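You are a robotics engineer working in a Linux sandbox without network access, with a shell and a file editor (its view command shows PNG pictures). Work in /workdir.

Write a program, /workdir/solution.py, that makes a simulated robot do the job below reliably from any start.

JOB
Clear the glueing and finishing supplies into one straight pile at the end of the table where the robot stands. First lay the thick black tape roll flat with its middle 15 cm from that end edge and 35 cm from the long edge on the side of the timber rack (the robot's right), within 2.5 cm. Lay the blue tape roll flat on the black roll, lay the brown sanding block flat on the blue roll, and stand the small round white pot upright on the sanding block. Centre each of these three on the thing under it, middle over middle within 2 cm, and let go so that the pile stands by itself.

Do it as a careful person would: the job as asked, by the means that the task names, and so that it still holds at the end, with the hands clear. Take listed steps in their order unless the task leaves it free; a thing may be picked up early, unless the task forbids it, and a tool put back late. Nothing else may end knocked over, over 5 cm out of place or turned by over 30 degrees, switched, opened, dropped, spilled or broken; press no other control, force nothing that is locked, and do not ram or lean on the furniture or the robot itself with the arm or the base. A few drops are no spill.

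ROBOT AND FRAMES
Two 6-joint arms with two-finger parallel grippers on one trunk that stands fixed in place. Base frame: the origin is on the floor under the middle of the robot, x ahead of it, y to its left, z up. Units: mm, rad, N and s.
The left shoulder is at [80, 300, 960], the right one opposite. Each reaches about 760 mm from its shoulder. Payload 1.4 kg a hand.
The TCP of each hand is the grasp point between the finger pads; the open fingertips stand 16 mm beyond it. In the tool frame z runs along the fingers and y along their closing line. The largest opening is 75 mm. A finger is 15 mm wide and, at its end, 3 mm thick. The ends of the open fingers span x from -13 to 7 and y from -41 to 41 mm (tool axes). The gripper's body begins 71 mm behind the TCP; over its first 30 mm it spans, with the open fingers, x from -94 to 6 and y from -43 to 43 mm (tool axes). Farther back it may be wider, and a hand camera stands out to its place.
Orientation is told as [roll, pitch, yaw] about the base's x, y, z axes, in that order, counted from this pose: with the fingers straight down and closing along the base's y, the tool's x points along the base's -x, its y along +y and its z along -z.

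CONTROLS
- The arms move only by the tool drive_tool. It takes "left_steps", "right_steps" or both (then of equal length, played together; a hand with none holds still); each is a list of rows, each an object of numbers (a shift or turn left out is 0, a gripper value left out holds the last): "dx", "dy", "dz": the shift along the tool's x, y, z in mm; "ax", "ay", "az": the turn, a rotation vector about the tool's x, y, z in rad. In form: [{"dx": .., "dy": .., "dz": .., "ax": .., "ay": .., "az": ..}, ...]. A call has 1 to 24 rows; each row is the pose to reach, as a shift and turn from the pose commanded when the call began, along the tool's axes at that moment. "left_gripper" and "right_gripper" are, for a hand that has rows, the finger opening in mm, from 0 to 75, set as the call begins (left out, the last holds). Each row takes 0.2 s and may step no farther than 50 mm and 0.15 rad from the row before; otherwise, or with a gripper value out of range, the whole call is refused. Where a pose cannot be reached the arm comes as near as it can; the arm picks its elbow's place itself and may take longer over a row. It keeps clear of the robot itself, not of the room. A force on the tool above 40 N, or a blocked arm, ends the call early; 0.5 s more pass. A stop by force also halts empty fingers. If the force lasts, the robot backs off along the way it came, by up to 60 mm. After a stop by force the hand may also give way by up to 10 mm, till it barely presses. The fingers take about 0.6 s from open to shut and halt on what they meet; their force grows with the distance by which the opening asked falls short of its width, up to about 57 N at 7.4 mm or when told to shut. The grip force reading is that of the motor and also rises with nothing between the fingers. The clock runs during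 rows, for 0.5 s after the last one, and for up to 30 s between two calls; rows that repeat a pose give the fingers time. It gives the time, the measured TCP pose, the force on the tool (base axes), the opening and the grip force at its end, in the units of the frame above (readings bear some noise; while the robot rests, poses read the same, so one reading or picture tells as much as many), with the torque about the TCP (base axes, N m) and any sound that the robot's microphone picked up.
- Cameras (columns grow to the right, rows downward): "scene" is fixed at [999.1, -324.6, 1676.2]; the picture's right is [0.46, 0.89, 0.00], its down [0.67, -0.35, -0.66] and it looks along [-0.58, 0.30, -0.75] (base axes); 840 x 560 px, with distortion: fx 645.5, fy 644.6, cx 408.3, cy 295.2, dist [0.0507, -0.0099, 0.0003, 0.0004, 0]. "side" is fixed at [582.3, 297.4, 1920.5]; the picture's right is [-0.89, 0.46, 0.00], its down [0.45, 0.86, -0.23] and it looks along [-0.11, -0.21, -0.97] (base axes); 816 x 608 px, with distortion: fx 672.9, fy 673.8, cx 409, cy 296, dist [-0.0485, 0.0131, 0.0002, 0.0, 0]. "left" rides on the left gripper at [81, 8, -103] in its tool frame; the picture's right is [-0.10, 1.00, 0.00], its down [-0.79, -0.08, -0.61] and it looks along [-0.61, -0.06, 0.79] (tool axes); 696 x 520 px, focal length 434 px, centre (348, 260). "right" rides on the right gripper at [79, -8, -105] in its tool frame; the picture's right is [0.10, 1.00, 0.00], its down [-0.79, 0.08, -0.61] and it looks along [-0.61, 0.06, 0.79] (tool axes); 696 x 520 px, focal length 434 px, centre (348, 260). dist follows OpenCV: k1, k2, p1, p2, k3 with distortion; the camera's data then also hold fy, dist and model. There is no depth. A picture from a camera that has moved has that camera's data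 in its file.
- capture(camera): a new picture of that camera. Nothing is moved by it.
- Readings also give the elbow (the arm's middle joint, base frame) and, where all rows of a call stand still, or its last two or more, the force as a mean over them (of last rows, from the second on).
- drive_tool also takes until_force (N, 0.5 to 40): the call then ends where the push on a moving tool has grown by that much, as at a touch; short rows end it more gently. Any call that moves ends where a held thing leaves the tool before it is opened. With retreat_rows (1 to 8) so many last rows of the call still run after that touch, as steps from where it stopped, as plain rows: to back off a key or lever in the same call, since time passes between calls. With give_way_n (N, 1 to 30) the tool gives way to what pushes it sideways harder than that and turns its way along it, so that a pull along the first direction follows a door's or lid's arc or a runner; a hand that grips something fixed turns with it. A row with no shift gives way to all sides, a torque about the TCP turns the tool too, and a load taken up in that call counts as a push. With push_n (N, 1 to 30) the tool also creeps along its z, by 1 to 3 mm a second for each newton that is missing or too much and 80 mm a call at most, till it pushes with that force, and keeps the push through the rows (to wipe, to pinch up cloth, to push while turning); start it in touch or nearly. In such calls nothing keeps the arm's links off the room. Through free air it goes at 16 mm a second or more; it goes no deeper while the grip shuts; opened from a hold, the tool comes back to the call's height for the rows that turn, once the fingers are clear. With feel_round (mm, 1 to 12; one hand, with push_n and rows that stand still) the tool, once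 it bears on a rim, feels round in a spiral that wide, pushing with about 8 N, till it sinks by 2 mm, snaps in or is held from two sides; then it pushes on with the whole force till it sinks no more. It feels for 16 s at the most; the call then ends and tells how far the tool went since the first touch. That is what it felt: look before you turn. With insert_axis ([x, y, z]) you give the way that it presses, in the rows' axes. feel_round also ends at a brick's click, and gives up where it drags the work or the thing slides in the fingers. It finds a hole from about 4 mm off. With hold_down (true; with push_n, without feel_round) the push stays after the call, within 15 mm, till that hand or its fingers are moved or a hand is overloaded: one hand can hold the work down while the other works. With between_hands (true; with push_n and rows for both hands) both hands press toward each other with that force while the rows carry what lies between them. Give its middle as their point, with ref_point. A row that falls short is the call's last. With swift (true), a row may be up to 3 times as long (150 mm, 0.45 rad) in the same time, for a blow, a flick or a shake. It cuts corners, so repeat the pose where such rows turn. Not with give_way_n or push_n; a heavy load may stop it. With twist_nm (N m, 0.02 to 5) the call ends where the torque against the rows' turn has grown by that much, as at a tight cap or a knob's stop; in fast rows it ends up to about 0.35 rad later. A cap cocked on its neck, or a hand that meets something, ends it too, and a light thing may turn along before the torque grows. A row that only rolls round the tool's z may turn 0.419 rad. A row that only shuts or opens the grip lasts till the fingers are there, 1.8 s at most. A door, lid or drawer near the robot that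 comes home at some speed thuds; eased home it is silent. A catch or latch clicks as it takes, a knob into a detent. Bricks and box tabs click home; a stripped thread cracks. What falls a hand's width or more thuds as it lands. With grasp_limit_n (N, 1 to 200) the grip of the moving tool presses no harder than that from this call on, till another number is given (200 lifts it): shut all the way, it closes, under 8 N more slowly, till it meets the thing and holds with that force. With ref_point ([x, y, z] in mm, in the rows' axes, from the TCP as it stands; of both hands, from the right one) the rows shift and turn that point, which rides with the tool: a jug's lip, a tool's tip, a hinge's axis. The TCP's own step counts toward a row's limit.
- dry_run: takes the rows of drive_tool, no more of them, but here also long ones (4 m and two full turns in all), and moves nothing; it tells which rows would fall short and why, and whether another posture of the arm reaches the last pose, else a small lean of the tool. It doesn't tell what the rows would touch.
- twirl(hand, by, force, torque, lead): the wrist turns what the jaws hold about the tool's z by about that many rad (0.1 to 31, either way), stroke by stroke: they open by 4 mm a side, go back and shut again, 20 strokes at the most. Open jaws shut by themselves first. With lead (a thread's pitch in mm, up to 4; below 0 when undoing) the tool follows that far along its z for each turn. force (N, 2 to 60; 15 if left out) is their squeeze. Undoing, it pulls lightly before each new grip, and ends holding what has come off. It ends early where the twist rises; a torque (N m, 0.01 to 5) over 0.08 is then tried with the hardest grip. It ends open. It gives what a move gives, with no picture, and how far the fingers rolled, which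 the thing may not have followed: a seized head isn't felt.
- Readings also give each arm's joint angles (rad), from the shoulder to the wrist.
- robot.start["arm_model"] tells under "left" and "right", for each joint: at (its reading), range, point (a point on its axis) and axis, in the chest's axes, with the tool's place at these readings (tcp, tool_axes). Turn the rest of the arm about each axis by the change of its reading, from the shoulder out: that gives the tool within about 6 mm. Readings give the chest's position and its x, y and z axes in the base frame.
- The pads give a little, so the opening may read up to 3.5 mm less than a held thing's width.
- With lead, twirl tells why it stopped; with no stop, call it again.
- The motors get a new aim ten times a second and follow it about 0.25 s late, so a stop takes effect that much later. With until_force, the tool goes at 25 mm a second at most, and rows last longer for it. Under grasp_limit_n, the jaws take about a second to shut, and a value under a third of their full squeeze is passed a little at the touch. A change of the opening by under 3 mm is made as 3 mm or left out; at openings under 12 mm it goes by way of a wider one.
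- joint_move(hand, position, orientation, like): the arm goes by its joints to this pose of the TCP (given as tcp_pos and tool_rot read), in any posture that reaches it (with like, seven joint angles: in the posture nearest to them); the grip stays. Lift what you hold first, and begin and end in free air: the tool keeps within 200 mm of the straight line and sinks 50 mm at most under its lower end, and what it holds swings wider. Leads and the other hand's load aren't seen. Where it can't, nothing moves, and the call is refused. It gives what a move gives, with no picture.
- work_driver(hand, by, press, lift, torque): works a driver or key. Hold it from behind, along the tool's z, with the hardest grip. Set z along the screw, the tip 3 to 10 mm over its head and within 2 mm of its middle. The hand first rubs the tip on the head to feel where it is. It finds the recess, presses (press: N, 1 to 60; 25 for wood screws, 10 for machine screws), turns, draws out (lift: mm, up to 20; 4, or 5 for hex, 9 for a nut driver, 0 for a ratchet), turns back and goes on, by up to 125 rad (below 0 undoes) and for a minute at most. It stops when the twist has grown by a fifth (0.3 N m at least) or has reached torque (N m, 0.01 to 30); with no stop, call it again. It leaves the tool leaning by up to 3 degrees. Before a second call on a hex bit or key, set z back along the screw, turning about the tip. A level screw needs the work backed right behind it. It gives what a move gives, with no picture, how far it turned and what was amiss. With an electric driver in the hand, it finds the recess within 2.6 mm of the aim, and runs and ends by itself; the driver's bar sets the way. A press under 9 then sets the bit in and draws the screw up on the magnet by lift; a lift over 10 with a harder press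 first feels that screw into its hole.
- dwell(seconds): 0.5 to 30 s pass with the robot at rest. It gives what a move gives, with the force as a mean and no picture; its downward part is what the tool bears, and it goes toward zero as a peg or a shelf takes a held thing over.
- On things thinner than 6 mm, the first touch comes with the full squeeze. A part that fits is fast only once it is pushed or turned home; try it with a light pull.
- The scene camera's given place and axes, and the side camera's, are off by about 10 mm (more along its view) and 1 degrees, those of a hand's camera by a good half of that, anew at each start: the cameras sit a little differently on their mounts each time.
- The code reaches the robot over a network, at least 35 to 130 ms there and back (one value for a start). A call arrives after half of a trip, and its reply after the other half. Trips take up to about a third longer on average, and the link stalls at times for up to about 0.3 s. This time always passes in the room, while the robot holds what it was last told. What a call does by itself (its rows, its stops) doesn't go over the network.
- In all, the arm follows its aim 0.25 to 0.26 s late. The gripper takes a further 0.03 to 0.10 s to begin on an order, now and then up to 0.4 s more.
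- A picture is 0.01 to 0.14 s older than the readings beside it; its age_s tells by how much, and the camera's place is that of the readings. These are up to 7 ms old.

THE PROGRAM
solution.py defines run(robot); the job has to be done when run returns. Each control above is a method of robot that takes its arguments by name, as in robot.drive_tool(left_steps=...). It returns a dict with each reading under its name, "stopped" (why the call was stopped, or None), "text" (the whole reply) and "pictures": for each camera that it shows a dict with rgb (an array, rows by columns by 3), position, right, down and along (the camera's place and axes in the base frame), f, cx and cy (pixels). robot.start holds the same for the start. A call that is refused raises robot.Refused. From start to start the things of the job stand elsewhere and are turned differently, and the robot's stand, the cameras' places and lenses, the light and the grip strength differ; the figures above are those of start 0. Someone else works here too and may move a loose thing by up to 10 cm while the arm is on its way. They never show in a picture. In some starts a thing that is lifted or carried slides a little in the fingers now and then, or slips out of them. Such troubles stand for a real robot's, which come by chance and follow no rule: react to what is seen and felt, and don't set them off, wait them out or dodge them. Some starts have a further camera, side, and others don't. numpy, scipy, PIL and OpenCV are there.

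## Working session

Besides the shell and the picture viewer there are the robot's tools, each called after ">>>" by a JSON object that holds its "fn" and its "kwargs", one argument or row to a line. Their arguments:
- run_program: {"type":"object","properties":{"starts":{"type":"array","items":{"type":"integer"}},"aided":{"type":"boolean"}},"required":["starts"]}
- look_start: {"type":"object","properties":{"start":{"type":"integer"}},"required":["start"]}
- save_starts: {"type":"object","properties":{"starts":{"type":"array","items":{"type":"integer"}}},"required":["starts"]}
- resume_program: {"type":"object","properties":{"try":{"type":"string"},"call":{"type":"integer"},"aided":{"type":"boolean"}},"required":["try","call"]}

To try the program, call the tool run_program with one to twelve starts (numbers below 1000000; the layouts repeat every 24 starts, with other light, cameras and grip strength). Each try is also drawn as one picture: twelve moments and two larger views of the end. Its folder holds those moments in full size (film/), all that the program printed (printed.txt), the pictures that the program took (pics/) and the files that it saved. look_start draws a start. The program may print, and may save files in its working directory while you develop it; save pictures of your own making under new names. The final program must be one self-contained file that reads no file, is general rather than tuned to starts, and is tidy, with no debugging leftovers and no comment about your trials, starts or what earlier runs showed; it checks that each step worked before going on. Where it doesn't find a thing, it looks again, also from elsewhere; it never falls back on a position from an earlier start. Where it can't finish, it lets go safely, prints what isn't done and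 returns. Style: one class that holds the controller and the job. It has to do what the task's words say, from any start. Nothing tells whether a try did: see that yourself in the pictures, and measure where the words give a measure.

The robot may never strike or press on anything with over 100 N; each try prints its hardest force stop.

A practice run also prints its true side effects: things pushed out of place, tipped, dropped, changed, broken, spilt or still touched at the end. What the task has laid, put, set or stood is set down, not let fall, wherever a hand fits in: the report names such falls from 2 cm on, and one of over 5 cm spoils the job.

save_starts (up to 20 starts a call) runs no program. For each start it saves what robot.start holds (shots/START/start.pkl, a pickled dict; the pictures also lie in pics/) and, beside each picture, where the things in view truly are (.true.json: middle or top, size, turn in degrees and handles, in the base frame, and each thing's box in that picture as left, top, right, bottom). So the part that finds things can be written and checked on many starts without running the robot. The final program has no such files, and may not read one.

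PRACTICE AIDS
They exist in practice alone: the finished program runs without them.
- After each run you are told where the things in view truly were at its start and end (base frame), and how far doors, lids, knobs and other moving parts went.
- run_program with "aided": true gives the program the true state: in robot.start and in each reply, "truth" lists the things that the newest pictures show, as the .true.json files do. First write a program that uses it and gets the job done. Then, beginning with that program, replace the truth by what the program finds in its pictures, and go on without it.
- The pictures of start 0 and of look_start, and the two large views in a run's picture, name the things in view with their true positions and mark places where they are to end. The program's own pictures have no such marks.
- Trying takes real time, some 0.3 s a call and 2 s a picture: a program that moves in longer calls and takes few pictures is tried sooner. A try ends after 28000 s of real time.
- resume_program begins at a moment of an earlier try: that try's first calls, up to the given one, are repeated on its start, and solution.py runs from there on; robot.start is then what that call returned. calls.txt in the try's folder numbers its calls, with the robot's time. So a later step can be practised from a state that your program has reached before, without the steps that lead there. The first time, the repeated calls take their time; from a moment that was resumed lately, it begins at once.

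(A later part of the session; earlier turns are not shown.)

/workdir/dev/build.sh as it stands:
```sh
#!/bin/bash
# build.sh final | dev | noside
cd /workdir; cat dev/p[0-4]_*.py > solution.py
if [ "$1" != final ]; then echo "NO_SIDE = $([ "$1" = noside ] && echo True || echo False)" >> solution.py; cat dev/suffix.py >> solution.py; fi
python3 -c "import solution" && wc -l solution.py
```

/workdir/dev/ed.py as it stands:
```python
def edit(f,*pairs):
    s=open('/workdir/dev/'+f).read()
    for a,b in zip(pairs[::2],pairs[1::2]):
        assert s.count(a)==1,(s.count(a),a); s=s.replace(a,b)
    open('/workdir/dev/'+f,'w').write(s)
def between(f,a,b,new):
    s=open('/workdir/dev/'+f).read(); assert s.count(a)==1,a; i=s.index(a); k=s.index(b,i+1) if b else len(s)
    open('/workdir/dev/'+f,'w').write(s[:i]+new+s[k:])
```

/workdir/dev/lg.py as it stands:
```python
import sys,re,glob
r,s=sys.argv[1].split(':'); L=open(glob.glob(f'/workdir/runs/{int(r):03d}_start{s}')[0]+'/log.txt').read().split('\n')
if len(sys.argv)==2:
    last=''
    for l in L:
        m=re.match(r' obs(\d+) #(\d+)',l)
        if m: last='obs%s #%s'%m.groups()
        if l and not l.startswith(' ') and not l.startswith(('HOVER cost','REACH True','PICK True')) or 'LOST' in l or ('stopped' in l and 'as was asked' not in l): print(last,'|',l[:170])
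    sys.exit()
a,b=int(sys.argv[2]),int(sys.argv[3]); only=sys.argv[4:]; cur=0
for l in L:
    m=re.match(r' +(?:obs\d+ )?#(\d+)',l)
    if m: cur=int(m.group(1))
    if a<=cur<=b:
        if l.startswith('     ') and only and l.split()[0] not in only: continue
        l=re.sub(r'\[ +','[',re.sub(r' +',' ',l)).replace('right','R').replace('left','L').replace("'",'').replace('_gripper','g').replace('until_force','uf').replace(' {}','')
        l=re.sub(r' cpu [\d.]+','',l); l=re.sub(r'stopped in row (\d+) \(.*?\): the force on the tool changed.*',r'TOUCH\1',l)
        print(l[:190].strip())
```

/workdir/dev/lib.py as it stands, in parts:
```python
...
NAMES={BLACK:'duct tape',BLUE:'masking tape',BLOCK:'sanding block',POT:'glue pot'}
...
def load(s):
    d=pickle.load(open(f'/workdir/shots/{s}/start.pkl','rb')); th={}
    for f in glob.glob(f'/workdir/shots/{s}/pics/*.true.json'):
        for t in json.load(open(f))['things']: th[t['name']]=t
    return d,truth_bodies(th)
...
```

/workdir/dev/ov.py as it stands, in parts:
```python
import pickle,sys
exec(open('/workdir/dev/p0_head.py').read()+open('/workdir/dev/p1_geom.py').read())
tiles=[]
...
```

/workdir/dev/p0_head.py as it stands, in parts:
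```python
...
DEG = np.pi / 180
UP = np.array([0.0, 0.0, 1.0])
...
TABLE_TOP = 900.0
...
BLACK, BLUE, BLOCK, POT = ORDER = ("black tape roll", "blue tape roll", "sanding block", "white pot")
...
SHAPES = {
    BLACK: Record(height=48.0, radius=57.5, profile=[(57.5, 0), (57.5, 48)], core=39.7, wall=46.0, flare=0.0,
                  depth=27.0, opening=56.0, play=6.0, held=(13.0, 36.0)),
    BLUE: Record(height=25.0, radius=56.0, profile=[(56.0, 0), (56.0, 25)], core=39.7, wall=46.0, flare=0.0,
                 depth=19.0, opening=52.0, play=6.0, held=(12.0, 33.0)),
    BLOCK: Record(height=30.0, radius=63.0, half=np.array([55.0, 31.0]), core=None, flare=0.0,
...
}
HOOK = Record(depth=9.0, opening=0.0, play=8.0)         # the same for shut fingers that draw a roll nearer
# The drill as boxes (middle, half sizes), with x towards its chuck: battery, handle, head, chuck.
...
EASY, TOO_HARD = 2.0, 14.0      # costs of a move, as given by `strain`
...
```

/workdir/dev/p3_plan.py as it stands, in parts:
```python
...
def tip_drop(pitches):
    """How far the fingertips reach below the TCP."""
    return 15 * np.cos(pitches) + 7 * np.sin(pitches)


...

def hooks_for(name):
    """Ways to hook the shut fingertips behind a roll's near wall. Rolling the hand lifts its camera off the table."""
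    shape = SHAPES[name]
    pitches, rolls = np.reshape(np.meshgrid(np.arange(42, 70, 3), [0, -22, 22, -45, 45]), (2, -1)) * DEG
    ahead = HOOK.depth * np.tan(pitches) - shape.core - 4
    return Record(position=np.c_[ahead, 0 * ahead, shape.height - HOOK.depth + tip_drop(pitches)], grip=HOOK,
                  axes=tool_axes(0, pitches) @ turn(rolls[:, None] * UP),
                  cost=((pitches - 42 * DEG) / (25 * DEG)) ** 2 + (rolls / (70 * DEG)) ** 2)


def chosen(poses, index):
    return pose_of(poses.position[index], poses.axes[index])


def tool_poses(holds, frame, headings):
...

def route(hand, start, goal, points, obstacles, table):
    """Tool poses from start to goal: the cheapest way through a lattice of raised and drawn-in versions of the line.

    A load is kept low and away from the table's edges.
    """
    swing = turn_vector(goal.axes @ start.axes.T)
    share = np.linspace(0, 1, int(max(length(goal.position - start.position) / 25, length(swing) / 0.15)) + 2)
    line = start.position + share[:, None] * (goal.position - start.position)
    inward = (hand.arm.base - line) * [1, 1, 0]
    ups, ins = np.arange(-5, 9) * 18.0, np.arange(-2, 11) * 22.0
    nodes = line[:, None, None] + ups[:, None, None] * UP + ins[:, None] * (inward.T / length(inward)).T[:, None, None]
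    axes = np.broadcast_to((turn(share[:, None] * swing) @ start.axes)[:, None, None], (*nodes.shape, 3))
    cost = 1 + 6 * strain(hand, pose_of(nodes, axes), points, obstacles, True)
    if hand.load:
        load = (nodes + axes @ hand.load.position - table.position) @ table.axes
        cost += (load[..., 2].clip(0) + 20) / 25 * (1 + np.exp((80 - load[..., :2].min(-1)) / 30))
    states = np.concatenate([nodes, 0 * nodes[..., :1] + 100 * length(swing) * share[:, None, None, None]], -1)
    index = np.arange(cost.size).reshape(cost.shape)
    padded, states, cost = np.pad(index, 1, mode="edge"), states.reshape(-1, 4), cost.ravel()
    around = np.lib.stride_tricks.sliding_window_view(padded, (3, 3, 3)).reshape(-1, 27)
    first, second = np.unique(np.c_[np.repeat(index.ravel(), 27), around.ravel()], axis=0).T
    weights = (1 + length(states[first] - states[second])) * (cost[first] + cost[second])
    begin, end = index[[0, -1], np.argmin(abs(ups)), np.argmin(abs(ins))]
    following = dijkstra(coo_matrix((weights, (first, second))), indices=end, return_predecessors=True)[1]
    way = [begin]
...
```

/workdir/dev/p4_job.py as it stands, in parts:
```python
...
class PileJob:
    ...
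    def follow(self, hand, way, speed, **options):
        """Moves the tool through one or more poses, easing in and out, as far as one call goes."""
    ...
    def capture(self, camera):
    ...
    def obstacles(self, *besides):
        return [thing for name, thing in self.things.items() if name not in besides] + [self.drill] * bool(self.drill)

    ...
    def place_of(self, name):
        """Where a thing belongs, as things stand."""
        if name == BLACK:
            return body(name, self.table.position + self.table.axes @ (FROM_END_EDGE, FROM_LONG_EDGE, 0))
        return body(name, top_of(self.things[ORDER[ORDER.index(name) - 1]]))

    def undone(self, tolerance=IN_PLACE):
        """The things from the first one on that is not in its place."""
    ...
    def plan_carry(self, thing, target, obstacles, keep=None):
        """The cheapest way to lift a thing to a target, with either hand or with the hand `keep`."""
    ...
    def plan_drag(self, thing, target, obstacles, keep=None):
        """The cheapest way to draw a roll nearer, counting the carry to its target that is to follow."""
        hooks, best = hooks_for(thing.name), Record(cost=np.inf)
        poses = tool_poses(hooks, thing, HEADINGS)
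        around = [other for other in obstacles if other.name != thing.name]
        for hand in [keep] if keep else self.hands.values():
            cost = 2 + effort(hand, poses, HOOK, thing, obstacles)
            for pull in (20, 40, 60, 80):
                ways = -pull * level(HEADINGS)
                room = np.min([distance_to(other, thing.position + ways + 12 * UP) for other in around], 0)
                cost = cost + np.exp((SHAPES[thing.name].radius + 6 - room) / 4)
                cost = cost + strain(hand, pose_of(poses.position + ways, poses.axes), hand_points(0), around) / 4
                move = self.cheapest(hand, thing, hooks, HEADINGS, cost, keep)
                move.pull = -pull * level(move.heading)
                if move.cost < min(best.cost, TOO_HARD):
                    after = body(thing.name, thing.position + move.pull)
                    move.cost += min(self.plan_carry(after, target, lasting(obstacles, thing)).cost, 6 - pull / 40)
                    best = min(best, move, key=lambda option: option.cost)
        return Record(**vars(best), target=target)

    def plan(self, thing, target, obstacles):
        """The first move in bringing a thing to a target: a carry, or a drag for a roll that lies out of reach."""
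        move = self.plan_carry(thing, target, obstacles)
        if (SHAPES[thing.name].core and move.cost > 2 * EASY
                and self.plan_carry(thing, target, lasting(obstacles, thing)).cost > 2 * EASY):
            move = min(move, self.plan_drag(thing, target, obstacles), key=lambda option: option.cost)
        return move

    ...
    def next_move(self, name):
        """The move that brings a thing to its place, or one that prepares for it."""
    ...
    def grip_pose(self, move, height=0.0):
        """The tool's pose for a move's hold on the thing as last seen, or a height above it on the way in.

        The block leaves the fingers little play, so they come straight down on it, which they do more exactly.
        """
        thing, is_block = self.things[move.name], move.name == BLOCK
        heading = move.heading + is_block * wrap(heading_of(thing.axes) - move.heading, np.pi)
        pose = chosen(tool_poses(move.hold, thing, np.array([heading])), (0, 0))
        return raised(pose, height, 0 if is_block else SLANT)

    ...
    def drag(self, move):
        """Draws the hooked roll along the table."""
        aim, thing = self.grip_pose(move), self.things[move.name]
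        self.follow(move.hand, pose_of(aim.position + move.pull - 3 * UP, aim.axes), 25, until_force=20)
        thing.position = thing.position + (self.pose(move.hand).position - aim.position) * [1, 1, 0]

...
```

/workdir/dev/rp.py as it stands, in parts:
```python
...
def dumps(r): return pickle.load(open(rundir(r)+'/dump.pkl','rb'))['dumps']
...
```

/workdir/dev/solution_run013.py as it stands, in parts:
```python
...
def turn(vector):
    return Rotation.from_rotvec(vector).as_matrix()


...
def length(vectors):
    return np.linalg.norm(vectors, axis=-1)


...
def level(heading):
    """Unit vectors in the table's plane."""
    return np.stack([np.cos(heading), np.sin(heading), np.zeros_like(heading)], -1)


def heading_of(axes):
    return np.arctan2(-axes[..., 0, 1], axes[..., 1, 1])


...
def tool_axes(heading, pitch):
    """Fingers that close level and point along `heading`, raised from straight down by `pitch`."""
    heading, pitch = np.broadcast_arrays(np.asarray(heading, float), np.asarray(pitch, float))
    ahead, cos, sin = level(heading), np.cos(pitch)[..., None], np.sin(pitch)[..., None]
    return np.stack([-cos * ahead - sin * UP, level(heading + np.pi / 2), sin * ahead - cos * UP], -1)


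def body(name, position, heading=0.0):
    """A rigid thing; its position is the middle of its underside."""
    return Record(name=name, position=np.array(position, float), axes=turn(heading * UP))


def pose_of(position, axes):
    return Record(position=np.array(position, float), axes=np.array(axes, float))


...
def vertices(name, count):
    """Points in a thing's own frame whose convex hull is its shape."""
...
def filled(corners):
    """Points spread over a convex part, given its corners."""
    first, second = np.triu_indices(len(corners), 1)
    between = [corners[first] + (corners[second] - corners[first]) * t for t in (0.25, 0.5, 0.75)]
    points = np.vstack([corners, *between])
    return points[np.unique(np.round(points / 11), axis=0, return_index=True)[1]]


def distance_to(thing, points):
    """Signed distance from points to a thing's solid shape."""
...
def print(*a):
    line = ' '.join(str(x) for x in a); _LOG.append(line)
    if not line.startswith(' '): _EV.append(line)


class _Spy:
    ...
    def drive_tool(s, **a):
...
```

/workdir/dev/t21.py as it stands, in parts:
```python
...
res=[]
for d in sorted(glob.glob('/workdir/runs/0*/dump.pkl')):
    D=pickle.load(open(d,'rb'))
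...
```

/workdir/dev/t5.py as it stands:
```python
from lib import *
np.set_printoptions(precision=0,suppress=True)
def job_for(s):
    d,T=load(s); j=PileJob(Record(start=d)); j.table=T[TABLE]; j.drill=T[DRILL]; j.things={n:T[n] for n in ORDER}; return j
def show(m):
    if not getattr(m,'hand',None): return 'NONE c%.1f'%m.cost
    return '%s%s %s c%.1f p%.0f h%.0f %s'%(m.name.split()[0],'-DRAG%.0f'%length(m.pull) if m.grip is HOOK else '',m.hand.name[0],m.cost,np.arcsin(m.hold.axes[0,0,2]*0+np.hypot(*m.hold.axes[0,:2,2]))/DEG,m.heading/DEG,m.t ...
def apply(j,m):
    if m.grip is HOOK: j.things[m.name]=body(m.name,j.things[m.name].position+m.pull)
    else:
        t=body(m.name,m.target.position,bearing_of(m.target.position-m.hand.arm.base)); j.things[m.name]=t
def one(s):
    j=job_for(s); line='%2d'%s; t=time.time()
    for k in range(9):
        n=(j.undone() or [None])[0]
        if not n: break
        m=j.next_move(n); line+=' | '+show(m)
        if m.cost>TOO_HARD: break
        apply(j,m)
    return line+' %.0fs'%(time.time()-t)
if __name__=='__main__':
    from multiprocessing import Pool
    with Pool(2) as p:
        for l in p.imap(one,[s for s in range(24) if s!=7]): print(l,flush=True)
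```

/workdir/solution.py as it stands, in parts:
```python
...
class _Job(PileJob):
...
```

```bash
cd /workdir/dev && cat > t22.py <<'E'
from lib import *
import re
np.set_printoptions(precision=0,suppress=True)
for f in sorted(glob.glob('/workdir/runs/0*/dump.pkl')):
    r=f.split('/')[3]
    if r[:3]<(sys.argv[1] if len(sys.argv)>1 else '006') or r[:3] in('011','012'): continue
    D=pickle.load(open(f,'rb'))['dumps']; ev=[]; last={}
    for k,d in enumerate(D):
        loads={h.load.name for h in d['state']['hands'].values() if h.load}
        for n,m in NAMES.items():
            t=d['truth'].get(m)
            if not t: continue
            c=np.array(t['centre'])
            if n in last and n not in loads and length(c-last[n][0])>12:
                ev.append('%s obs%d %s%s->%s tilt%s'%(n.split()[0],k,'(was held) ' if last[n][1] else '',last[n][0],c,t.get('tilt')))
            last[n]=(c,n in loads)
    sl=[l for l in open(f.replace('dump.pkl','log.txt')) if 'slipped' in l]
    if ev or sl: print(r,'; '.join(ev),[s.split()[1] for s in sl])
    else: print(r,'-',end=' | ')
E
python3 t22.py
```

```text
Traceback (most recent call last):
  File "/workdir/dev/t22.py", line 17, in <module>
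    sl=[l for l in open(f.replace('dump.pkl','log.txt')) if 'slipped' in l]
                   ~~~~^^^^^^^^^^^^^^^^^^^^^^^^^^^^^^^^^
FileNotFoundError: [Errno 2] No such file or directory: '/workdir/runs/006_start1/log.txt'
```

```bash
cd /workdir/dev && python3 t22.py 007
```

```text
007_start10 white obs28 [ 459. -292.  923.]->[ 500. -214.  923.] tilt0 []
007_start11 black obs8 (was held) [546. -16. 928.]->[558.  -7. 924.] tilt0 []
007_start12 black obs1 [ 647. -140.  924.]->[ 738. -175.  924.] tilt0 []
007_start13 - | 007_start2 blue obs11 [641. 190. 912.]->[620. 122. 912.] tilt0 []
007_start3 black obs7 (was held) [544. -14. 937.]->[541. -23. 924.] tilt0; black obs8 [541. -23. 924.]->[564. -83. 924.] tilt0; blue obs21 (was held) [622. 202. 936.]->[601. 160. 912.] tilt0 ['blue']
007_start4 - | 007_start5 - | 007_start6 black obs1 [ 608. -191.  924.]->[ 580. -128.  924.] tilt0; blue obs58 (was held) [458. 265. 927.]->[772. -67.  12.] tilt180 ['blue']
007_start9 - | 008_start14 - | 008_start15 blue obs11 [638.  46. 912.]->[705. -28. 912.] tilt0 []
008_start16 black obs6 [ 656. -249.  924.]->[ 640. -247.  924.] tilt0 ['black']
008_start17 - | 008_start18 - | 008_start19 black obs2 [577. -39. 924.]->[ 573. -125.  924.] tilt0 []
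008_start20 - | 008_start21 sanding obs25 (was held) [516.  88. 928.]->[521.  58. 915.] tilt0 ['sanding']
008_start22 - | 008_start24 white obs33 [ 447. -295.  923.]->[ 499. -265.  923.] tilt0 []
008_start4 - | 008_start6 - | 010_start15 black obs2 [ 631. -291.  924.]->[ 699. -364.  924.] tilt0; white obs39 (was held) [ 554. -102. 1027.]->[ 564.  -93. 1026.] tilt0 []
013_start48 - | 013_start49 - | 013_start50 black obs2 [ 665. -170.  924.]->[ 714. -116.  924.] tilt0; black obs15 [ 714. -116.  924.]->[ 689. -122.  924.] tilt0 ['black', 'blue']
013_start51 black obs6 (was held) [ 624. -206.  947.]->[ 579. -104.  924.] tilt0; black obs7 [ 579. -104.  924.]->[648. -36. 924.] tilt0 ['black']
013_start52 black obs2 [638. -43. 924.]->[696. -76. 924.] tilt0 []
013_start53 white obs2 [ 511. -167.  923.]->[ 567. -185.  923.] tilt0 []
013_start54 white obs31 [ 438. -171.  923.]->[ 503. -232.  923.] tilt0 []
013_start56 blue obs24 [668.  96. 912.]->[709. 158. 912.] tilt0 []
013_start57 - | 013_start58 - | 013_start59 - | 013_start60 black obs24 [ 647. -140.  924.]->[ 628. -144.  924.] tilt0 []
015_start13 - | 015_start59 black obs2 [ 631. -116.  924.]->[687. -74. 924.] tilt0; black obs7 (was held) [656. -81. 945.]->[630. -27. 924.] tilt0 ['black']
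015_start60 - | 015_start61 - | 015_start62 - | 015_start63 - | 015_start64 - | 015_start65 - | 015_start66 sanding obs10 [507. 177. 915.]->[544. 245. 915.] tilt0 []
015_start67 - | 015_start68 - | 015_start69 - | 
```

```bash
cd /workdir/dev && cat > t23.py <<'E'
# block disturbances: t23.py make | run
from t5 import *
def make():
    cases=[]
    for s in range(24):
        if s==7: continue
        rng=np.random.default_rng(s); j=job_for(s)
        for n in ORDER[:2]: j.things[n]=j.place_of(n)
        th=j.things[BLOCK]
        for k in range(12):
            for _ in range(200):
                new=body(BLOCK,th.position+rng.uniform(55,100)*level(np.array(rng.uniform(0,2*np.pi))),heading_of(th.axes)+rng.uniform(-.25,.25))
                loc=(new.position-j.table.position)@j.table.axes
                if min(loc[:2])<55: continue
                rim=filled(vertices(BLOCK,16))@new.axes.T+new.position
                if min(distance_to(o,rim).min() for o in j.obstacles(BLOCK))>8: break
            c=j.plan_carry(new,j.place_of(BLOCK),j.obstacles(BLOCK)).cost
            cases.append((s,new,c))
    pickle.dump(cases,open('/tmp/blockcases.pkl','wb')); print(len(cases),[sum(c[2]>x for c in cases) for x in (2,4,8,14)])
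def case(c):
    s,new,c0=c; j=job_for(s); t=time.time()
    for n in ORDER[:2]: j.things[n]=j.place_of(n)
    j.things[BLOCK]=new; line='%2d %s h%.0f c%.0f'%(s,new.position[:2],heading_of(new.axes)/DEG,c0); worst=0
    for i in range(6):
        n=(j.undone() or [None])[0]
        if n!=BLOCK: break
        m=j.next_move(n); line+=' | '+show(m); worst=max(worst,m.cost)
        if m.cost>TOO_HARD: break
        if m.grip is HOOK: j.things[m.name]=body(m.name,j.things[m.name].position+m.pull,heading_of(j.things[m.name].axes))
        else: apply(j,m)
    return (worst if BLOCK not in j.undone() else 999),line+' %.0fs'%(time.time()-t)
if __name__=='__main__':
    if sys.argv[1]=='make': make()
    else:
        from multiprocessing import Pool
        cases=[c for c in pickle.load(open('/tmp/blockcases.pkl','rb')) if c[2]>float(sys.argv[2])]
        with Pool(2) as p:
            for w,l in p.imap(case,cases): print('%.1f'%w,l.replace('sanding','B'),flush=True)
E
export OMP_NUM_THREADS=1; python3 t23.py make
cat > /tmp/e.py <<'E'
import sys; sys.path.insert(0,'/workdir/dev')
from ed import *
edit('p0_head.py','''the same for shut fingers that draw a roll nearer''','''the same for shut fingers that draw a thing nearer''')
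between('p3_plan.py','def hooks_for','def chosen','''def hooks_for(name):
    """Ways to draw a thing nearer with the shut fingertips: hooked behind a roll's near wall, or on the block's top.

    Rolling the hand lifts its camera off the table.
    """
    shape = SHAPES[name]
    pitches, rolls = np.reshape(np.meshgrid(np.arange(42, 70, 3), [0, -22, 22, -45, 45]), (2, -1)) * DEG
    depth, back = (HOOK.depth, shape.core + 4) if shape.core else (0, 22)
    position = np.c_[depth * np.tan(pitches) - back, 0 * pitches, shape.height - depth + tip_drop(pitches)]
    return Record(position=position, axes=tool_axes(0, pitches) @ turn(rolls[:, None] * UP), grip=HOOK,
                  cost=((pitches - 42 * DEG) / (25 * DEG)) ** 2 + (rolls / (70 * DEG)) ** 2)


''')
edit('p4_job.py','''        """The cheapest way to draw a roll nearer, counting''','''        """The cheapest way to draw a thing nearer, counting''',
'''        around = [other for other in obstacles if other.name != thing.name]
        for hand in''','''        around = [other for other in obstacles if other.name != thing.name]
        solid = thing.position + filled(vertices(thing.name, 16)) @ thing.axes.T
        for hand in''',
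'''                room = np.min([distance_to(other, thing.position + ways + 12 * UP) for other in around], 0)
                cost = cost + np.exp((SHAPES[thing.name].radius + 6 - room) / 4)
''','''                room = np.min([distance_to(other, solid + ways[:, None]).min(1) for other in around], 0)
                cost = cost + np.exp((6 - np.minimum(room, inland(self.table, thing.position + ways) - 55)) / 4)
''','''body(thing.name, thing.position + move.pull)''','''body(thing.name, thing.position + move.pull, heading_of(thing.axes))''',
'''a carry, or a drag for a roll that lies out of reach."""''','''a carry, or a drag where it cannot be gripped well."""''',
'''        if (SHAPES[thing.name].core and move.cost > 2 * EASY''','''        if (thing.name != POT and move.cost > 2 * EASY''',
'''        thing, is_block = self.things[move.name], move.name == BLOCK
''','''        thing, is_block = self.things[move.name], move.grip is SHAPES[BLOCK]
''','''        """Draws the hooked roll along the table."""
        aim, thing = self.grip_pose(move), self.things[move.name]
        self.follow(move.hand, pose_of(aim.position + move.pull - 3 * UP, aim.axes), 25, until_force=20)
''','''        """Draws the thing along the table: a roll by the hook, the block by a light press on its top."""
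        aim, thing = self.grip_pose(move), self.things[move.name]
        press = {"push_n": 8, "insert_axis": (-aim.axes[2]).tolist()} if move.name == BLOCK else {"until_force": 20}
        self.follow(move.hand, pose_of(aim.position + move.pull - 3 * UP, aim.axes), 25, **press)
''')
edit('p3_plan.py','''        load = (nodes + axes @ hand.load.position - table.position) @ table.axes
        cost += (load[..., 2].clip(0) + 20) / 25 * (1 + np.exp((80 - load[..., :2].min(-1)) / 30))
''','''        load = nodes + axes @ hand.load.position
        cost += ((load[..., 2] - TABLE_TOP).clip(0) + 20) / 25 * (1 + np.exp((80 - inland(table, load)) / 30))
''','''def route(hand''','''def inland(table, points):
    """How far points lie within the nearer of the table's two edges."""
    return ((points - table.position) @ table.axes)[..., :2].min(-1)


def route(hand''')
E
python3 /tmp/e.py; time python3 t23.py run 6 | sort -rn | cut -c1-220
```

```text
276 [np.int64(63), np.int64(45), np.int64(32), np.int64(24)]
4.4  9 [636. 239.] h-4 c244 | B-DRAG80 l c4.4 p45 h24 [600. -10.] | B l c1.7 p49 h-4 [600. -10.] 7s
4.2 18 [575. 241.] h-9 c247 | B-DRAG80 l c4.2 p45 h24 [550. -10.] | B l c1.5 p49 h-9 [550. -10.] 14s
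4.1 18 [569. 239.] h-14 c273 | B-DRAG80 l c4.1 p45 h24 [550. -10.] | B l c1.4 p49 h-14 [550. -10.] 13s
4.0 13 [631. 213.] h-13 c101 | B-DRAG80 l c4.0 p45 h8 [600. -10.] | B l c1.7 p49 h-13 [600. -10.] 9s
3.9  1 [597. 201.] h-10 c12 | B-DRAG80 r c3.9 p66 h32 [550. -10.] | B l c0.2 p44 h-10 [550. -10.] 12s
3.7  1 [590. 228.] h4 c42 | B-DRAG80 l c3.7 p45 h24 [550. -10.] | B l c1.2 p49 h4 [550. -10.] 13s
3.3 21 [590. 134.] h13 c116 | B-DRAG80 r c3.3 p54 h32 [ 550. -110.] | B r c0.8 p49 h13 [ 550. -110.] 15s
3.3 13 [623. 200.] h-11 c34 | B-DRAG80 l c3.3 p42 h0 [600. -10.] | B l c1.1 p49 h-11 [600. -10.] 10s
3.3  9 [620. 194.] h-12 c13 | B-DRAG80 l c3.3 p42 h0 [600. -10.] | B l c1.0 p49 h-12 [600. -10.] 9s
3.3  9 [607. 234.] h-9 c80 | B-DRAG80 l c3.3 p45 h16 [600. -10.] | B l c0.7 p49 h-9 [600. -10.] 8s
3.2 21 [565. 142.] h4 c69 | B-DRAG80 r c3.2 p54 h48 [ 550. -110.] | B r c0.6 p46 h4 [ 550. -110.] 16s
3.2  9 [639. 224.] h14 c30 | B-DRAG80 l c3.2 p45 h24 [600. -10.] | B l c0.8 p49 h14 [600. -10.] 8s
3.1 21 [601.  92.] h-9 c14 | B-DRAG80 r c3.1 p51 h32 [ 550. -110.] | B r c0.8 p49 h-9 [ 550. -110.] 16s
3.1 13 [632. 205.] h1 c17 | B-DRAG80 l c3.1 p42 h8 [600. -10.] | B l c0.9 p49 h1 [600. -10.] 10s
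3.1  8 [547. 194.] h-4 c26 | B-DRAG80 r c3.1 p57 h56 [550. -60.] | B l c0.5 p46 h-4 [550. -60.] 12s
3.1  2 [533. 244.] h-6 c10 | B-DRAG60 l c3.1 p45 h16 [550. -10.] | B l c0.5 p46 h-6 [550. -10.] 12s
3.0 20 [554. 177.] h-14 c94 | B-DRAG80 r c3.0 p57 h48 [550. -60.] | B l c0.4 p46 h-14 [550. -60.] 13s
3.0 20 [543. 181.] h-1 c11 | B-DRAG80 r c3.0 p54 h40 [550. -60.] | B l c0.5 p46 h-1 [550. -60.] 14s
3.0 13 [626. 218.] h12 c16 | B-DRAG80 l c3.0 p45 h16 [600. -10.] | B l c0.7 p49 h12 [600. -10.] 9s
3.0  9 [608. 217.] h-11 c89 | B-DRAG80 l c3.0 p45 h8 [600. -10.] | B l c0.7 p49 h-11 [600. -10.] 9s
3.0  0 [540. 233.] h-1 c11 | B-DRAG80 l c3.0 p51 h32 [550. -10.] | B l c0.3 p46 h-1 [550. -10.] 14s
2.9 20 [545. 174.] h-13 c30 | B-DRAG80 r c2.9 p54 h48 [550. -60.] | B l c0.4 p46 h-13 [550. -60.] 12s
2.9 15 [585. -20.] h-14 c14 | B-DRAG80 l c2.9 p42 h-40 [ 550. -110.] | B r c0.7 p46 h-14 [ 550. -110.] 14s
2.9  4 [549. 226.] h-2 c14 | B-DRAG80 l c2.9 p48 h16 [550. -10.] | B l c0.4 p44 h-2 [550. -10.] 11s
2.8 20 [551. 161.] h-7 c34 | B-DRAG60 r c2.8 p54 h40 [550. -60.] | B l c0.5 p46 h-7 [550. -60.] 16s
2.8  9 [631. 185.] h-14 c7 | B-DRAG80 l c2.8 p42 h8 [600. -10.] | B l c0.6 p49 h-14 [600. -10.] 8s
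2.8  2 [549. 205.] h-8 c25 | B-DRAG80 l c2.8 p42 h0 [550. -10.] | B l c0.4 p44 h-8 [550. -10.] 12s
2.7 14 [553. 140.] h-13 c8 | B-DRAG40 r c2.7 p51 h40 [550. -60.] | B l c0.4 p46 h-13 [550. -60.] 21s
2.7  4 [554. 217.] h12 c8 | B-DRAG80 l c2.7 p45 h8 [550. -10.] | B l c0.3 p44 h12 [550. -10.] 11s
2.7  2 [544. 210.] h3 c7 | B-DRAG60 l c2.7 p45 h0 [550. -10.] | B l c0.5 p46 h3 [550. -10.] 12s
2.5 18 [580. 115.] h13 c9 | B-DRAG80 l c2.5 p42 h-16 [550. -10.] | B l c0.4 p44 h13 [550. -10.] 15s
2.5 14 [588.  59.] h10 c15 | B-DRAG80 l c2.5 p42 h-24 [550. -60.] | B r c0.4 p46 h10 [550. -60.] 15s
2.5  6 [602. 139.] h4 c40 | B-DRAG80 l c2.5 p42 h-24 [550.  40.] | B l c0.3 p42 h4 [550.  40.] 12s
2.4 23 [593. 188.] h4 c6 | B-DRAG60 l c2.4 p42 h-24 [600.  90.] | B l c0.3 p44 h4 [600.  90.] 9s
2.4 15 [583.  -2.] h8 c25 | B-DRAG80 l c2.4 p42 h-32 [ 550. -110.] | B r c0.3 p39 h8 [ 550. -110.] 15s
2.4 12 [548.  42.] h11 c11 | B-DRAG60 l c2.4 p42 h-32 [550. -60.] | B r c0.3 p39 h11 [550. -60.] 13s
2.4  6 [587. 164.] h10 c8 | B-DRAG80 l c2.4 p42 h-16 [550.  40.] | B l c0.3 p39 h10 [550.  40.] 12s
2.4  5 [567.  84.] h-14 c6 | B-DRAG80 l c2.4 p42 h-40 [550. -10.] | B l c0.2 p44 h-14 [550. -10.] 11s
real	3m54.089s
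user	7m0.288s
sys	0m37.333s
```

```bash
cd /workdir/dev && ./build.sh noside && tail -3 ../runs/015_start66/calls.txt
```

```text
1530 solution.py
77 92.3 s capture
78 92.5 s capture
79 92.6 s capture
```

>>> {"fn": "resume_program", "kwargs": {
  "try": "015_start66",
  "call": 79,
  "aided": true
}}

```text
start 66: the program ran to its end; ended at 120 s after 22 calls; force stops 0; side effects: none; picture: runs/016_start66/film.png
truly, at the start (base frame, mm): duct tape middle [518.0, -127.0, 924.0], turned 54.0 degrees; near table end top [540.0, 90.0, 900.0], turned -90.0 degrees; masking tape middle [665.0, 185.0, 912.0], turned -76.0 degrees; sanding block middle [507.0, 177.0, 915.0], turned 0.0 degrees; glue pot middle [458.0, -287.0, 923.0], turned 76.0 degrees; number 5 battery pack middle [539.0, 346.0, 925.0], turned 80.0 degrees; cordless screwdriver middle [536.0, 329.0, 1039.0], turned 80.0 degrees; cordless screwdriver trigger middle [541.0, 355.0, 1046.0], slid to -0.0 (shut 0.0, open 8.0); cordless screwdriver direction switch middle [533.0, 339.0, 1065.0], slid to 5.0 (shut -5.0, open 5.0); cordless screwdriver clutch ring middle [549.0, 400.0, 1098.0], turned to 270.0 degrees (shut 0.0, open 270.0); cordless screwdriver gear switch middle [538.0, 338.0, 1130.0], slid to 0.0 (shut 0.0, open 11.0); cordless screwdriver chuck middle [555.0, 437.0, 1098.0], turned to 0.0 degrees (shut 0.0, open 360.0)
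truly, at the end (base frame, mm): duct tape middle [551.0, -6.0, 924.0], turned 61.0 degrees; near table end top [540.0, 90.0, 900.0], turned -90.0 degrees; masking tape middle [556.0, -9.0, 960.0], turned -101.0 degrees; sanding block middle [544.0, 245.0, 915.0], turned -4.0 degrees; glue pot middle [458.0, -287.0, 923.0], turned 76.0 degrees; cordless screwdriver direction switch middle [533.0, 339.0, 1065.0], slid to 5.0 (shut -5.0, open 5.0); cordless screwdriver middle [536.0, 329.0, 1039.0], turned 80.0 degrees; cordless screwdriver gear switch middle [538.0, 338.0, 1130.0], slid to 0.0 (shut 0.0, open 11.0); cordless screwdriver trigger middle [541.0, 355.0, 1046.0], slid to -0.0 (shut 0.0, open 8.0); cordless screwdriver clutch ring middle [549.0, 400.0, 1098.0], turned to 270.0 degrees (shut 0.0, open 270.0); number 5 battery pack middle [539.0, 346.0, 925.0], turned 80.0 degrees; cordless screwdriver chuck middle [555.0, 437.0, 1098.0], turned to 0.0 degrees (shut 0.0, open 360.0)
truly, parts that move: cordless screwdriver trigger slides from 0 (shut) to 8 (open) mm: -0 at the start, -0 to -0 on the way, -0 at the end; cordless screwdriver direction switch slides from -5 (shut) to 5 (open) mm: 5 at the start, 5 to 5 on the way, 5 at the end; cordless screwdriver clutch ring turns from 0 (shut) to 270 (open) degrees: 270 at the start, 270 to 270 on the way, 270 at the end; cordless screwdriver gear switch slides from 0 (shut) to 11 (open) mm: 0 at the start, 0 to 0 on the way, 0 at the end; cordless screwdriver chuck turns from 0 (shut) to 360 (open) degrees: 0 at the start, 0 to 0 on the way, 0 at the end
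OUTLOOK -20; OUTLOOK 22; Traceback (most recent call last):
  File "solution.py", line 1514, in build
    try: super().build()
         ~~~~~~~~~~~~~^^
  File "solution.py", line 1403, in build
    self.survey()
    ~~~~~~~~~~~^^
  File "solution.py", line 1495, in survey
    first = not s.table; old = s.drill; super().survey(); tr = s.robot.truth
                                        ~~~~~~~~~~~~~~^^
  File "solution.py", line 1125, in survey
    raise RuntimeError("not found: " + ", ".join(missing))
RuntimeError: not found: black tape roll
; Cannot go on: not found: black tape roll.; Not done: placing the black tape roll, the blue tape roll, the sanding block, the white pot.
```

```bash
cd /workdir/dev && cat > seed.py <<'E'
# seed.py RUN:START OBS  -> appends the recorded state before that observation to solution.py (development only)
import sys,pickle,base64,glob
r,s=sys.argv[1].split(':'); D=pickle.load(open(f'/workdir/runs/{int(r):03d}_start{s}/dump.pkl','rb'))['dumps'][int(sys.argv[2])]
st=D['state']; print('resume at call',D['shots'][0][0]-1)
open('/workdir/solution.py','a').write('''

import base64 as _b64
def _prepare(s):
    st = _pickle.loads(_b64.b64decode(%r))
    for k in ('things', 'table', 'drill', 'wood', 'fixed'): setattr(s, k, st[k])
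    for n, h in st['hands'].items(): vars(s.hands[n]).update({k: v for k, v in vars(h).items() if k != 'arm'})
_Job.prepare = _prepare
''' % base64.b64encode(pickle.dumps(st)))
E
./build.sh noside && python3 seed.py 15:66 -1
```

```text
1530 solution.py
resume at call 76
```

>>> {"fn": "resume_program", "kwargs": {
  "try": "015_start66",
  "call": 79,
  "aided": true
}}

```text
start 66: the program ran to its end; ended at 330 s after 147 calls; force stops 0; side effects: none; picture: runs/017_start66/film.png
truly, at the start (base frame, mm): duct tape middle [518.0, -127.0, 924.0], turned 54.0 degrees; near table end top [540.0, 90.0, 900.0], turned -90.0 degrees; masking tape middle [665.0, 185.0, 912.0], turned -76.0 degrees; sanding block middle [507.0, 177.0, 915.0], turned 0.0 degrees; glue pot middle [458.0, -287.0, 923.0], turned 76.0 degrees; number 5 battery pack middle [539.0, 346.0, 925.0], turned 80.0 degrees; cordless screwdriver middle [536.0, 329.0, 1039.0], turned 80.0 degrees; cordless screwdriver trigger middle [541.0, 355.0, 1046.0], slid to -0.0 (shut 0.0, open 8.0); cordless screwdriver direction switch middle [533.0, 339.0, 1065.0], slid to 5.0 (shut -5.0, open 5.0); cordless screwdriver clutch ring middle [549.0, 400.0, 1098.0], turned to 270.0 degrees (shut 0.0, open 270.0); cordless screwdriver gear switch middle [538.0, 338.0, 1130.0], slid to 0.0 (shut 0.0, open 11.0); cordless screwdriver chuck middle [555.0, 437.0, 1098.0], turned to 0.0 degrees (shut 0.0, open 360.0)
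truly, at the end (base frame, mm): duct tape middle [551.0, -6.0, 924.0], turned 61.0 degrees; near table end top [540.0, 90.0, 900.0], turned -90.0 degrees; masking tape middle [556.0, -9.0, 960.0], turned -101.0 degrees; sanding block middle [557.0, -14.0, 988.0], turned -24.0 degrees; glue pot middle [560.0, -11.0, 1026.0], turned 112.0 degrees; cordless screwdriver direction switch middle [533.0, 339.0, 1065.0], slid to 5.0 (shut -5.0, open 5.0); cordless screwdriver middle [536.0, 329.0, 1039.0], turned 80.0 degrees; cordless screwdriver gear switch middle [538.0, 338.0, 1130.0], slid to 0.0 (shut 0.0, open 11.0); cordless screwdriver trigger middle [541.0, 355.0, 1046.0], slid to -0.0 (shut 0.0, open 8.0); cordless screwdriver clutch ring middle [549.0, 400.0, 1098.0], turned to 270.0 degrees (shut 0.0, open 270.0); number 5 battery pack middle [539.0, 346.0, 925.0], turned 80.0 degrees; cordless screwdriver chuck middle [555.0, 437.0, 1098.0], turned to 0.0 degrees (shut 0.0, open 360.0)
truly, parts that move: cordless screwdriver trigger slides from 0 (shut) to 8 (open) mm: -0 at the start, -0 to -0 on the way, -0 at the end; cordless screwdriver direction switch slides from -5 (shut) to 5 (open) mm: 5 at the start, 5 to 5 on the way, 5 at the end; cordless screwdriver clutch ring turns from 0 (shut) to 270 (open) degrees: 270 at the start, 270 to 270 on the way, 270 at the end; cordless screwdriver gear switch slides from 0 (shut) to 11 (open) mm: 0 at the start, 0 to 0 on the way, 0 at the end; cordless screwdriver chuck turns from 0 (shut) to 360 (open) degrees: 0 at the start, 0 to 0 on the way, 0 at the end
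block-drag left c3.1; block-drag left c3.6; block-drag left c3.4; block-drag right c3.8; block left c0.7; pot right c0.3; The pile stands.
```

```bash
cd /workdir/dev && python3 lg.py 17:66 0 90 block | cut -c1-170
```

```text
obs0 #3 r lean[-0.5 2.1 2.9] shift[-10.4 22.8 -4.4] l lean[0.7 -5.3 -4.5] shift[-0.5 20. 10.1]
block [544.7 265.2 915. ] tilt 0.0 ERR[0.7 20.2 0. ] truetilt 0 sc 1.00/1.00 ri 1.00/0.23 le 1.00/1.00
MOVE for block : block-drag L -> [551.9 10.4 973. ] cost 3.1 hold [[-22. 0. 45.6]] pitch 45 heading 24
#4 L n=11 d=220 {Lg: 0.0} -> [504.8 228.8 965.1] F[-5. 1.2 -0.7] gap 0.0 40N t=110
obs1 #6 l lean[0.4 -4.2 -4.2] shift[-3.8 15.1 8.6]
block [544.6 265. 915. ] tilt 0.0 ERR[0.6 20. -0. ] truetilt 0 le 0.94/0.85 sc 1.00/0.91
HOVER cost 3.1 pitch 45 heading 24
#7 L n=4 d=18 {Lg: 0.0} -> [521.3 235. 962.5] F[-4.3 -0.4 -0.6] gap 0.0 41N t=114
obs2 #9 l lean[0.6 -4.2 -3.9] shift[-4.3 14.9 10. ]
block [544.7 264.9 915. ] tilt 0.0 ERR[0.7 19.9 -0. ] truetilt 0 le 0.95/0.76 sc 0.99/0.88
#10 L n=5 d=29 {uf: 18, Lg: 0.0} -> [529.7 241.9 937.5] F[0.2 -0.8 1.5] gap 0.0 39N t=116
obs3 #12 l lean[0.6 -4.2 -3.6] shift[-3.4 15.1 10.3]
block [544.7 264.7 915. ] tilt 0.0 ERR[0.7 19.7 -0. ] truetilt 0 le 0.86/0.90 sc 0.97/0.82
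REACH True
#13 L n=18 d=82 {push_n: 8, insert_axis: [0.5000000000060049, -0.49999999998460676, 0.7071067811931854]} -> [466. 213.2 904.5] F[3.5 0.9 5.8] gap 0.0 40N t=121
#14 L n=6 d=0 {Lg: 0.0} -> [466. 213.3 904.5] F[3.3 0.7 3.8] gap 0.0 40N t=123
#15 L n=7 d=44 -> [439. 207.3 922.6] F[0.4 0.2 -1.8] gap 0.0 40N t=125
#16 L n=3 d=16 -> [432.1 202.7 936.1] F[0.5 0.4 -2.6] gap 0.0 40N t=126
#17 L n=9 d=183 {Lg: 75.0} -> [327.9 250.2 1079. ] F[-0.3 -0.8 -1.6] gap 75.1 0N t=129
obs4 #20 r lean[-0.4 2. 3. ] shift[-10.2 22.6 -4.7] l lean[0.8 -5.2 -4.6] shift[-0.5 20.4 10.4]
block [546.4 265.8 915. ] tilt 0.0 ERR[0.4 20.8 0. ] truetilt 0 sc 0.99/1.00 ri 1.00/0.23 le 1.00/1.00
MOVE for block : block-drag L -> [551.9 10.4 973. ] cost 3.6 hold [[-22. 0. 44.5]] pitch 54 heading 48
#21 L n=13 d=228 {Lg: 0.0} -> [519.9 215.6 970.9] F[-7.5 4.7 -2.6] gap 0.0 40N t=148
obs5 #23 l lean[-0. -3. -3.9] shift[-6.6 16.3 3.7]
block [546.5 265.5 915. ] tilt 0.0 ERR[0.5 20.5 -0. ] truetilt 0 le 0.99/0.88 sc 1.00/0.94
HOVER cost 3.6 pitch 54 heading 48
#24 L n=4 d=19 {Lg: 0.0} -> [532.5 221.9 962.5] F[4.4 -3.4 1.7] gap 0.0 39N t=152
obs6 #26 l lean[0.3 -2.7 -3.8] shift[-7. 14.2 4.1]
block [546.4 265.3 915. ] tilt 0.0 ERR[0.4 20.3 -0. ] truetilt 0 le 0.98/0.80 sc 0.99/0.90
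#27 L n=5 d=26 {uf: 18, Lg: 0.0} -> [538.4 237.5 939. ] F[1.1 -1.6 0.3] gap 0.0 39N t=154
obs7 #29 l lean[0.6 -2.7 -3.5] shift[-6.3 14.4 5.9]
block [546.4 265.2 915. ] tilt 0.0 ERR[0.4 20.2 -0. ] truetilt 0 le 0.96/0.93 sc 0.99/0.88
REACH True
#30 L n=18 d=83 {push_n: 8, insert_axis: [0.7501074952524941, -0.3030631002587063, 0.5877852523053042]} -> [494.4 187.2 909.3] F[7.1 -2.8 6.7] gap 0.0 40N t=158
#31 L n=6 d=0 {Lg: 0.0} -> [494.4 187.4 909.2] F[3.9 -0.1 4.8] gap 0.0 40N t=160
#32 L n=7 d=44 -> [473.6 171. 922.9] F[1.7 -0.4 -2.9] gap 0.0 40N t=162
#33 L n=4 d=21 -> [466.4 163.1 939.4] F[0.5 0.9 -1.9] gap 0.0 39N t=164
#34 L n=13 d=215 {Lg: 75.0} -> [327.1 248.1 1078.2] F[0.5 -0.7 -2. ] gap 74.7 0N t=167
obs8 #37 r lean[-0.4 2.1 3. ] shift[-10. 22.4 -4.7] l lean[0.7 -5.3 -4.6] shift[-0.5 20.7 10.1]
block [545.3 258.9 915. ] tilt 0.0 ERR[0.3 20.9 0. ] truetilt 0 sc 0.99/1.00 ri 1.00/0.25 le 1.00/1.00
MOVE for block : block-drag L -> [551.9 10.4 973. ] cost 3.4 hold [[-22. 0. 44.5]] pitch 54 heading 48
#38 L n=19 d=228 {Lg: 0.0} -> [519.5 210.5 972.4] F[-4.1 3.2 -0.5] gap 0.0 36N t=189
obs9 #40 l lean[0.2 -2.7 -4. ] shift[-8.3 15.1 5.2]
block [545.4 258.4 915. ] tilt 0.0 ERR[0.4 20.4 -0. ] truetilt 0 le 0.93/1.00 sc 0.99/0.90
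HOVER cost 3.4 pitch 51 heading 48
#41 L n=4 d=20 {Lg: 0.0} -> [533.6 217.3 962.5] F[-6.8 2.7 -2.1] gap 0.0 35N t=192
obs10 #43 l lean[0.3 -2.8 -3.9] shift[-8.3 12.4 6.3]
block [545.5 258.2 915. ] tilt 0.0 ERR[0.5 20.2 -0. ] truetilt 0 le 0.93/1.00 sc 0.99/0.86
#44 L n=5 d=27 {uf: 18, Lg: 0.0} -> [538.4 228.5 938.6] F[-6.3 2.3 -0.3] gap 0.0 36N t=194
obs11 #46 l lean[0.7 -2.7 -3.9] shift[-7.5 12.8 6.9]
block [545.5 258. 915. ] tilt 0.0 ERR[0.5 20. -0. ] truetilt 0 le 0.94/0.96 sc 0.94/0.81
REACH True
#47 L n=17 d=80 {push_n: 8, insert_axis: [0.7205571880880648, 0.2911240012191877, 0.6293203910638455]} -> [498.8 182.5 908.3] F[2.4 2.5 5.9] gap 0.0 36N t=199
#48 L n=6 d=0 {Lg: 0.0} -> [498.5 182.1 908.4] F[1.3 3.5 5.7] gap 0.0 36N t=201
#49 L n=7 d=44 -> [475.3 164.1 921.6] F[-2.4 1.8 -2.4] gap 0.0 35N t=203
#50 L n=4 d=21 -> [468.3 155.8 937.2] F[0.1 1.4 -1.8] gap 0.0 35N t=204
#51 L n=19 d=221 {Lg: 75.0} -> [325.6 248.5 1082.8] F[-3. 0. -3.9] gap 75.1 0N t=209
obs12 #54 r lean[-0.5 2.1 2.9] shift[-10.1 22.3 -4.7] l lean[0.7 -5.4 -4.6] shift[-0.6 20.5 10.1]
block [544.4 262.2 915. ] tilt 0.0 ERR[0.4 20.2 0. ] truetilt 0 sc 0.99/1.00 ri 1.00/0.23 le 1.00/1.00
MOVE for block : block-drag R -> [551.9 10.4 973. ] cost 3.8 hold [[-22. 0. 43.]] pitch 63 heading 48
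#55 R n=23 d=544 {Rg: 0.0} -> [521.2 199.9 984.2] F[-9.7 -11.2 -2.2] gap 0.0 35N t=229
obs13 #57 r lean[-5.3 -0.9 1. ] shift[-0.2 13.2 -12.9]
block [544.3 261.8 915. ] tilt 0.0 ERR[0.3 19.8 -0. ] truetilt 0 ri 1.00/0.59 sc 1.00/0.96
#58 R n=3 d=21 {Rg: 0.0} -> [520.5 219.6 985.2] F[-7.1 -6.6 -1.4] gap 0.0 34N t=231
obs14 #60 r lean[-5.6 -1.3 0.9] shift[1.2 13.8 -14.1]
block [544.4 261.6 915. ] tilt 0.0 ERR[0.4 19.6 -0. ] truetilt 0 ri 0.96/0.60 sc 0.97/0.89
HOVER cost 3.7 pitch 63 heading 48
#61 R n=3 d=10 {Rg: 0.0} -> [519.9 223.8 975.9] F[-1. -1.8 1.1] gap 0.0 35N t=234
obs15 #63 r lean[-5.3 -1.2 1. ] shift[0.6 14.4 -14.5]
block [544.4 261.5 915. ] tilt 0.0 ERR[0.4 19.5 -0. ] truetilt 0 ri 0.96/0.68 sc 0.99/0.86
#64 R n=4 d=22 {uf: 18, Rg: 0.0} -> [527.6 231.1 958.3] F[-6.2 -6.2 -0.2] gap 0.0 35N t=237
obs16 #66 r lean[-4.8 -0.8 1.2] shift[0. 13.3 -15. ]
block [544.6 261.6 915. ] tilt 0.0 ERR[0.6 19.6 -0. ] truetilt 0 ri 0.90/0.74 sc 0.96/0.84
REACH True
#67 R n=17 d=78 {push_n: 8, insert_axis: [0.6300367553427756, -0.6300367553164108, 0.45399049975469247]} -> [491.7 195.9 953.7] F[5.6 4.7 4.1] gap 0.0 35N t=241
#68 R n=6 d=0 {Rg: 0.0} -> [491.6 196. 953.4] F[4.2 3.5 3.8] gap 0.0 34N t=243
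#69 R n=7 d=44 -> [477.3 182.2 957. ] F[6.4 6.6 -1.5] gap 0.0 35N t=245
#70 R n=6 d=32 -> [462.8 166.4 959. ] F[3.7 3.6 -1.4] gap 0.0 35N t=247
#71 R n=5 d=30 -> [452.4 156.1 987.1] F[4.3 3. -1.1] gap 0.0 35N t=248
#72 R n=20 d=476 {Rg: 75.0} -> [335.7 -292. 1098.6] F[0.5 1.3 -3.2] gap 74.7 0N t=254
obs17 #75 r lean[-0.3 2.5 2.9] shift[-10.2 23. -3.2] l lean[0.7 -5.2 -4.7] shift[-0.9 22.6 10.9]
block [491.7 211.3 915. ] tilt 0.0 ERR[-0.3 22.3 0. ] truetilt 0 sc 0.99/1.00 ri 1.00/0.20 le 0.93/1.00
MOVE for block : block L -> [552. 10.5 973. ] cost 0.7 hold [[-12. 0. 22.1]] pitch 49 heading -8
#76 L n=10 d=210 {Lg: 75.0} -> [476.5 192.7 953.8] F[0.4 0.2 0.1] gap 75.1 0N t=259
obs18 #78 l lean[1.4 -5.9 -4. ] shift[-4.7 20. 13.3]
block [491.6 211.4 915. ] tilt 0.0 ERR[-0.4 22.4 -0. ] truetilt 0 le 0.84/0.64 sc 1.00/0.86
HOVER cost 0.7 pitch 49 heading -8
#79 L n=3 d=14 {Lg: 75.0} -> [486.7 189.4 944.3] F[2.8 -0.7 1.7] gap 75.1 0N t=261
obs19 #81 l lean[1.6 -5.6 -4.3] shift[-4.2 18. 14.3]
block [491.6 211.4 915. ] tilt 0.0 ERR[-0.4 22.4 -0. ] truetilt 0 le 0.88/0.64 sc 0.98/0.82
#82 L n=2 d=7 {Lg: 75.0} -> [485.5 194.3 939.7] F[0.2 -0.7 0.6] gap 75.1 0N t=262
obs20 #84 l lean[1.8 -5.7 -4.1] shift[-4.7 18.4 14. ]
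block [491.7 211.3 915. ] tilt 0.0 ERR[-0.3 22.3 -0. ] truetilt 0 le 0.81/0.85 sc 0.98/0.82
#85 L n=5 d=32 {uf: 18, Lg: 75.0} -> [483.4 196. 910.1] F[1.2 -0.9 2.9] gap 75.1 0N t=265
obs21 #87 l lean[1.9 -5.8 -4.2] shift[-5.3 19.3 14.6]
block [491.6 211.1 915. ] tilt 0.0 ERR[-0.4 22.1 -0. ] truetilt 0 le 0.85/0.84 sc 0.96/0.65
REACH True
#88 L n=6 d=0 {Lg: 0.0} -> [483.1 196. 909.1] F[-2.3 1. 1.4] gap 61.0 52N t=268
#89 L n=6 d=34 -> [469.1 199.9 928.3] F[1. -0.8 -3.3] gap 61.0 52N t=269
PICK True
```

```bash
cd /workdir && grep -n "" runs/017_start66/calls.txt | sed -n '88,93p'; cat > solution.py <<'E'
import numpy as np
from scipy.spatial.transform import Rotation
D=np.diag([-1.,1,-1])
def run(robot):
    r=dict(robot.start); out=[]
    def ax(): return Rotation.from_euler('xyz',r['left_tool_rot']).as_matrix()@D
    def rows(d,n,w=(0,0,0)):
        v=np.array(d,float)@ax()
        return [dict(zip(('dx','dy','dz','ax','ay','az'),map(float,np.r_[v,w]*(i+1)/n))) for i in range(n)]
    def blk():
        t=robot.capture(camera='scene')['truth']; return np.array([x['centre'] for x in t if x['name']=='sanding block'][0])
    def go(d,n,w=(0,0,0),**k): r.update(robot.drive_tool(left_steps=rows(d,n,w),**k))
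    home=np.array(r['left_tcp_pos']); b0=blk(); way=-np.array([np.cos(.4),np.sin(.4),0])
    for force,w in ((8,(0,0,0)),(16,(0,0,0)),(8,(0,0,.78)),(16,(0,0,0))):
        b=blk()
        if any(w): go((0,0,20),4); go((0,0,0),8,w)
        go(home+(b-b0)-np.array(r['left_tcp_pos'])+[0,0,3],5)
        down=(-ax()[2]).tolist()
        go((0,0,0),10,push_n=force,insert_axis=down); p=np.array(r['left_tcp_pos']); f=r['left_ft_force']
        go(20*way,6,push_n=force,insert_axis=down)
        out.append((force,np.round(down,2).tolist(),'F',f,r['left_ft_force'],'z',p[2],'tcp',np.round(r['left_tcp_pos']-p,1).tolist(),'block',(blk()-b).tolist(),r['stopped']))
        go((0,0,35),5)
    for o in out: print(*o)
E
```

```text
88:88 110.4 s capture
89:89 110.6 s capture
90:90 113.8 s drive_tool
91:91 113.8 s capture
92:92 114.0 s capture
93:93 116.2 s drive_tool
```

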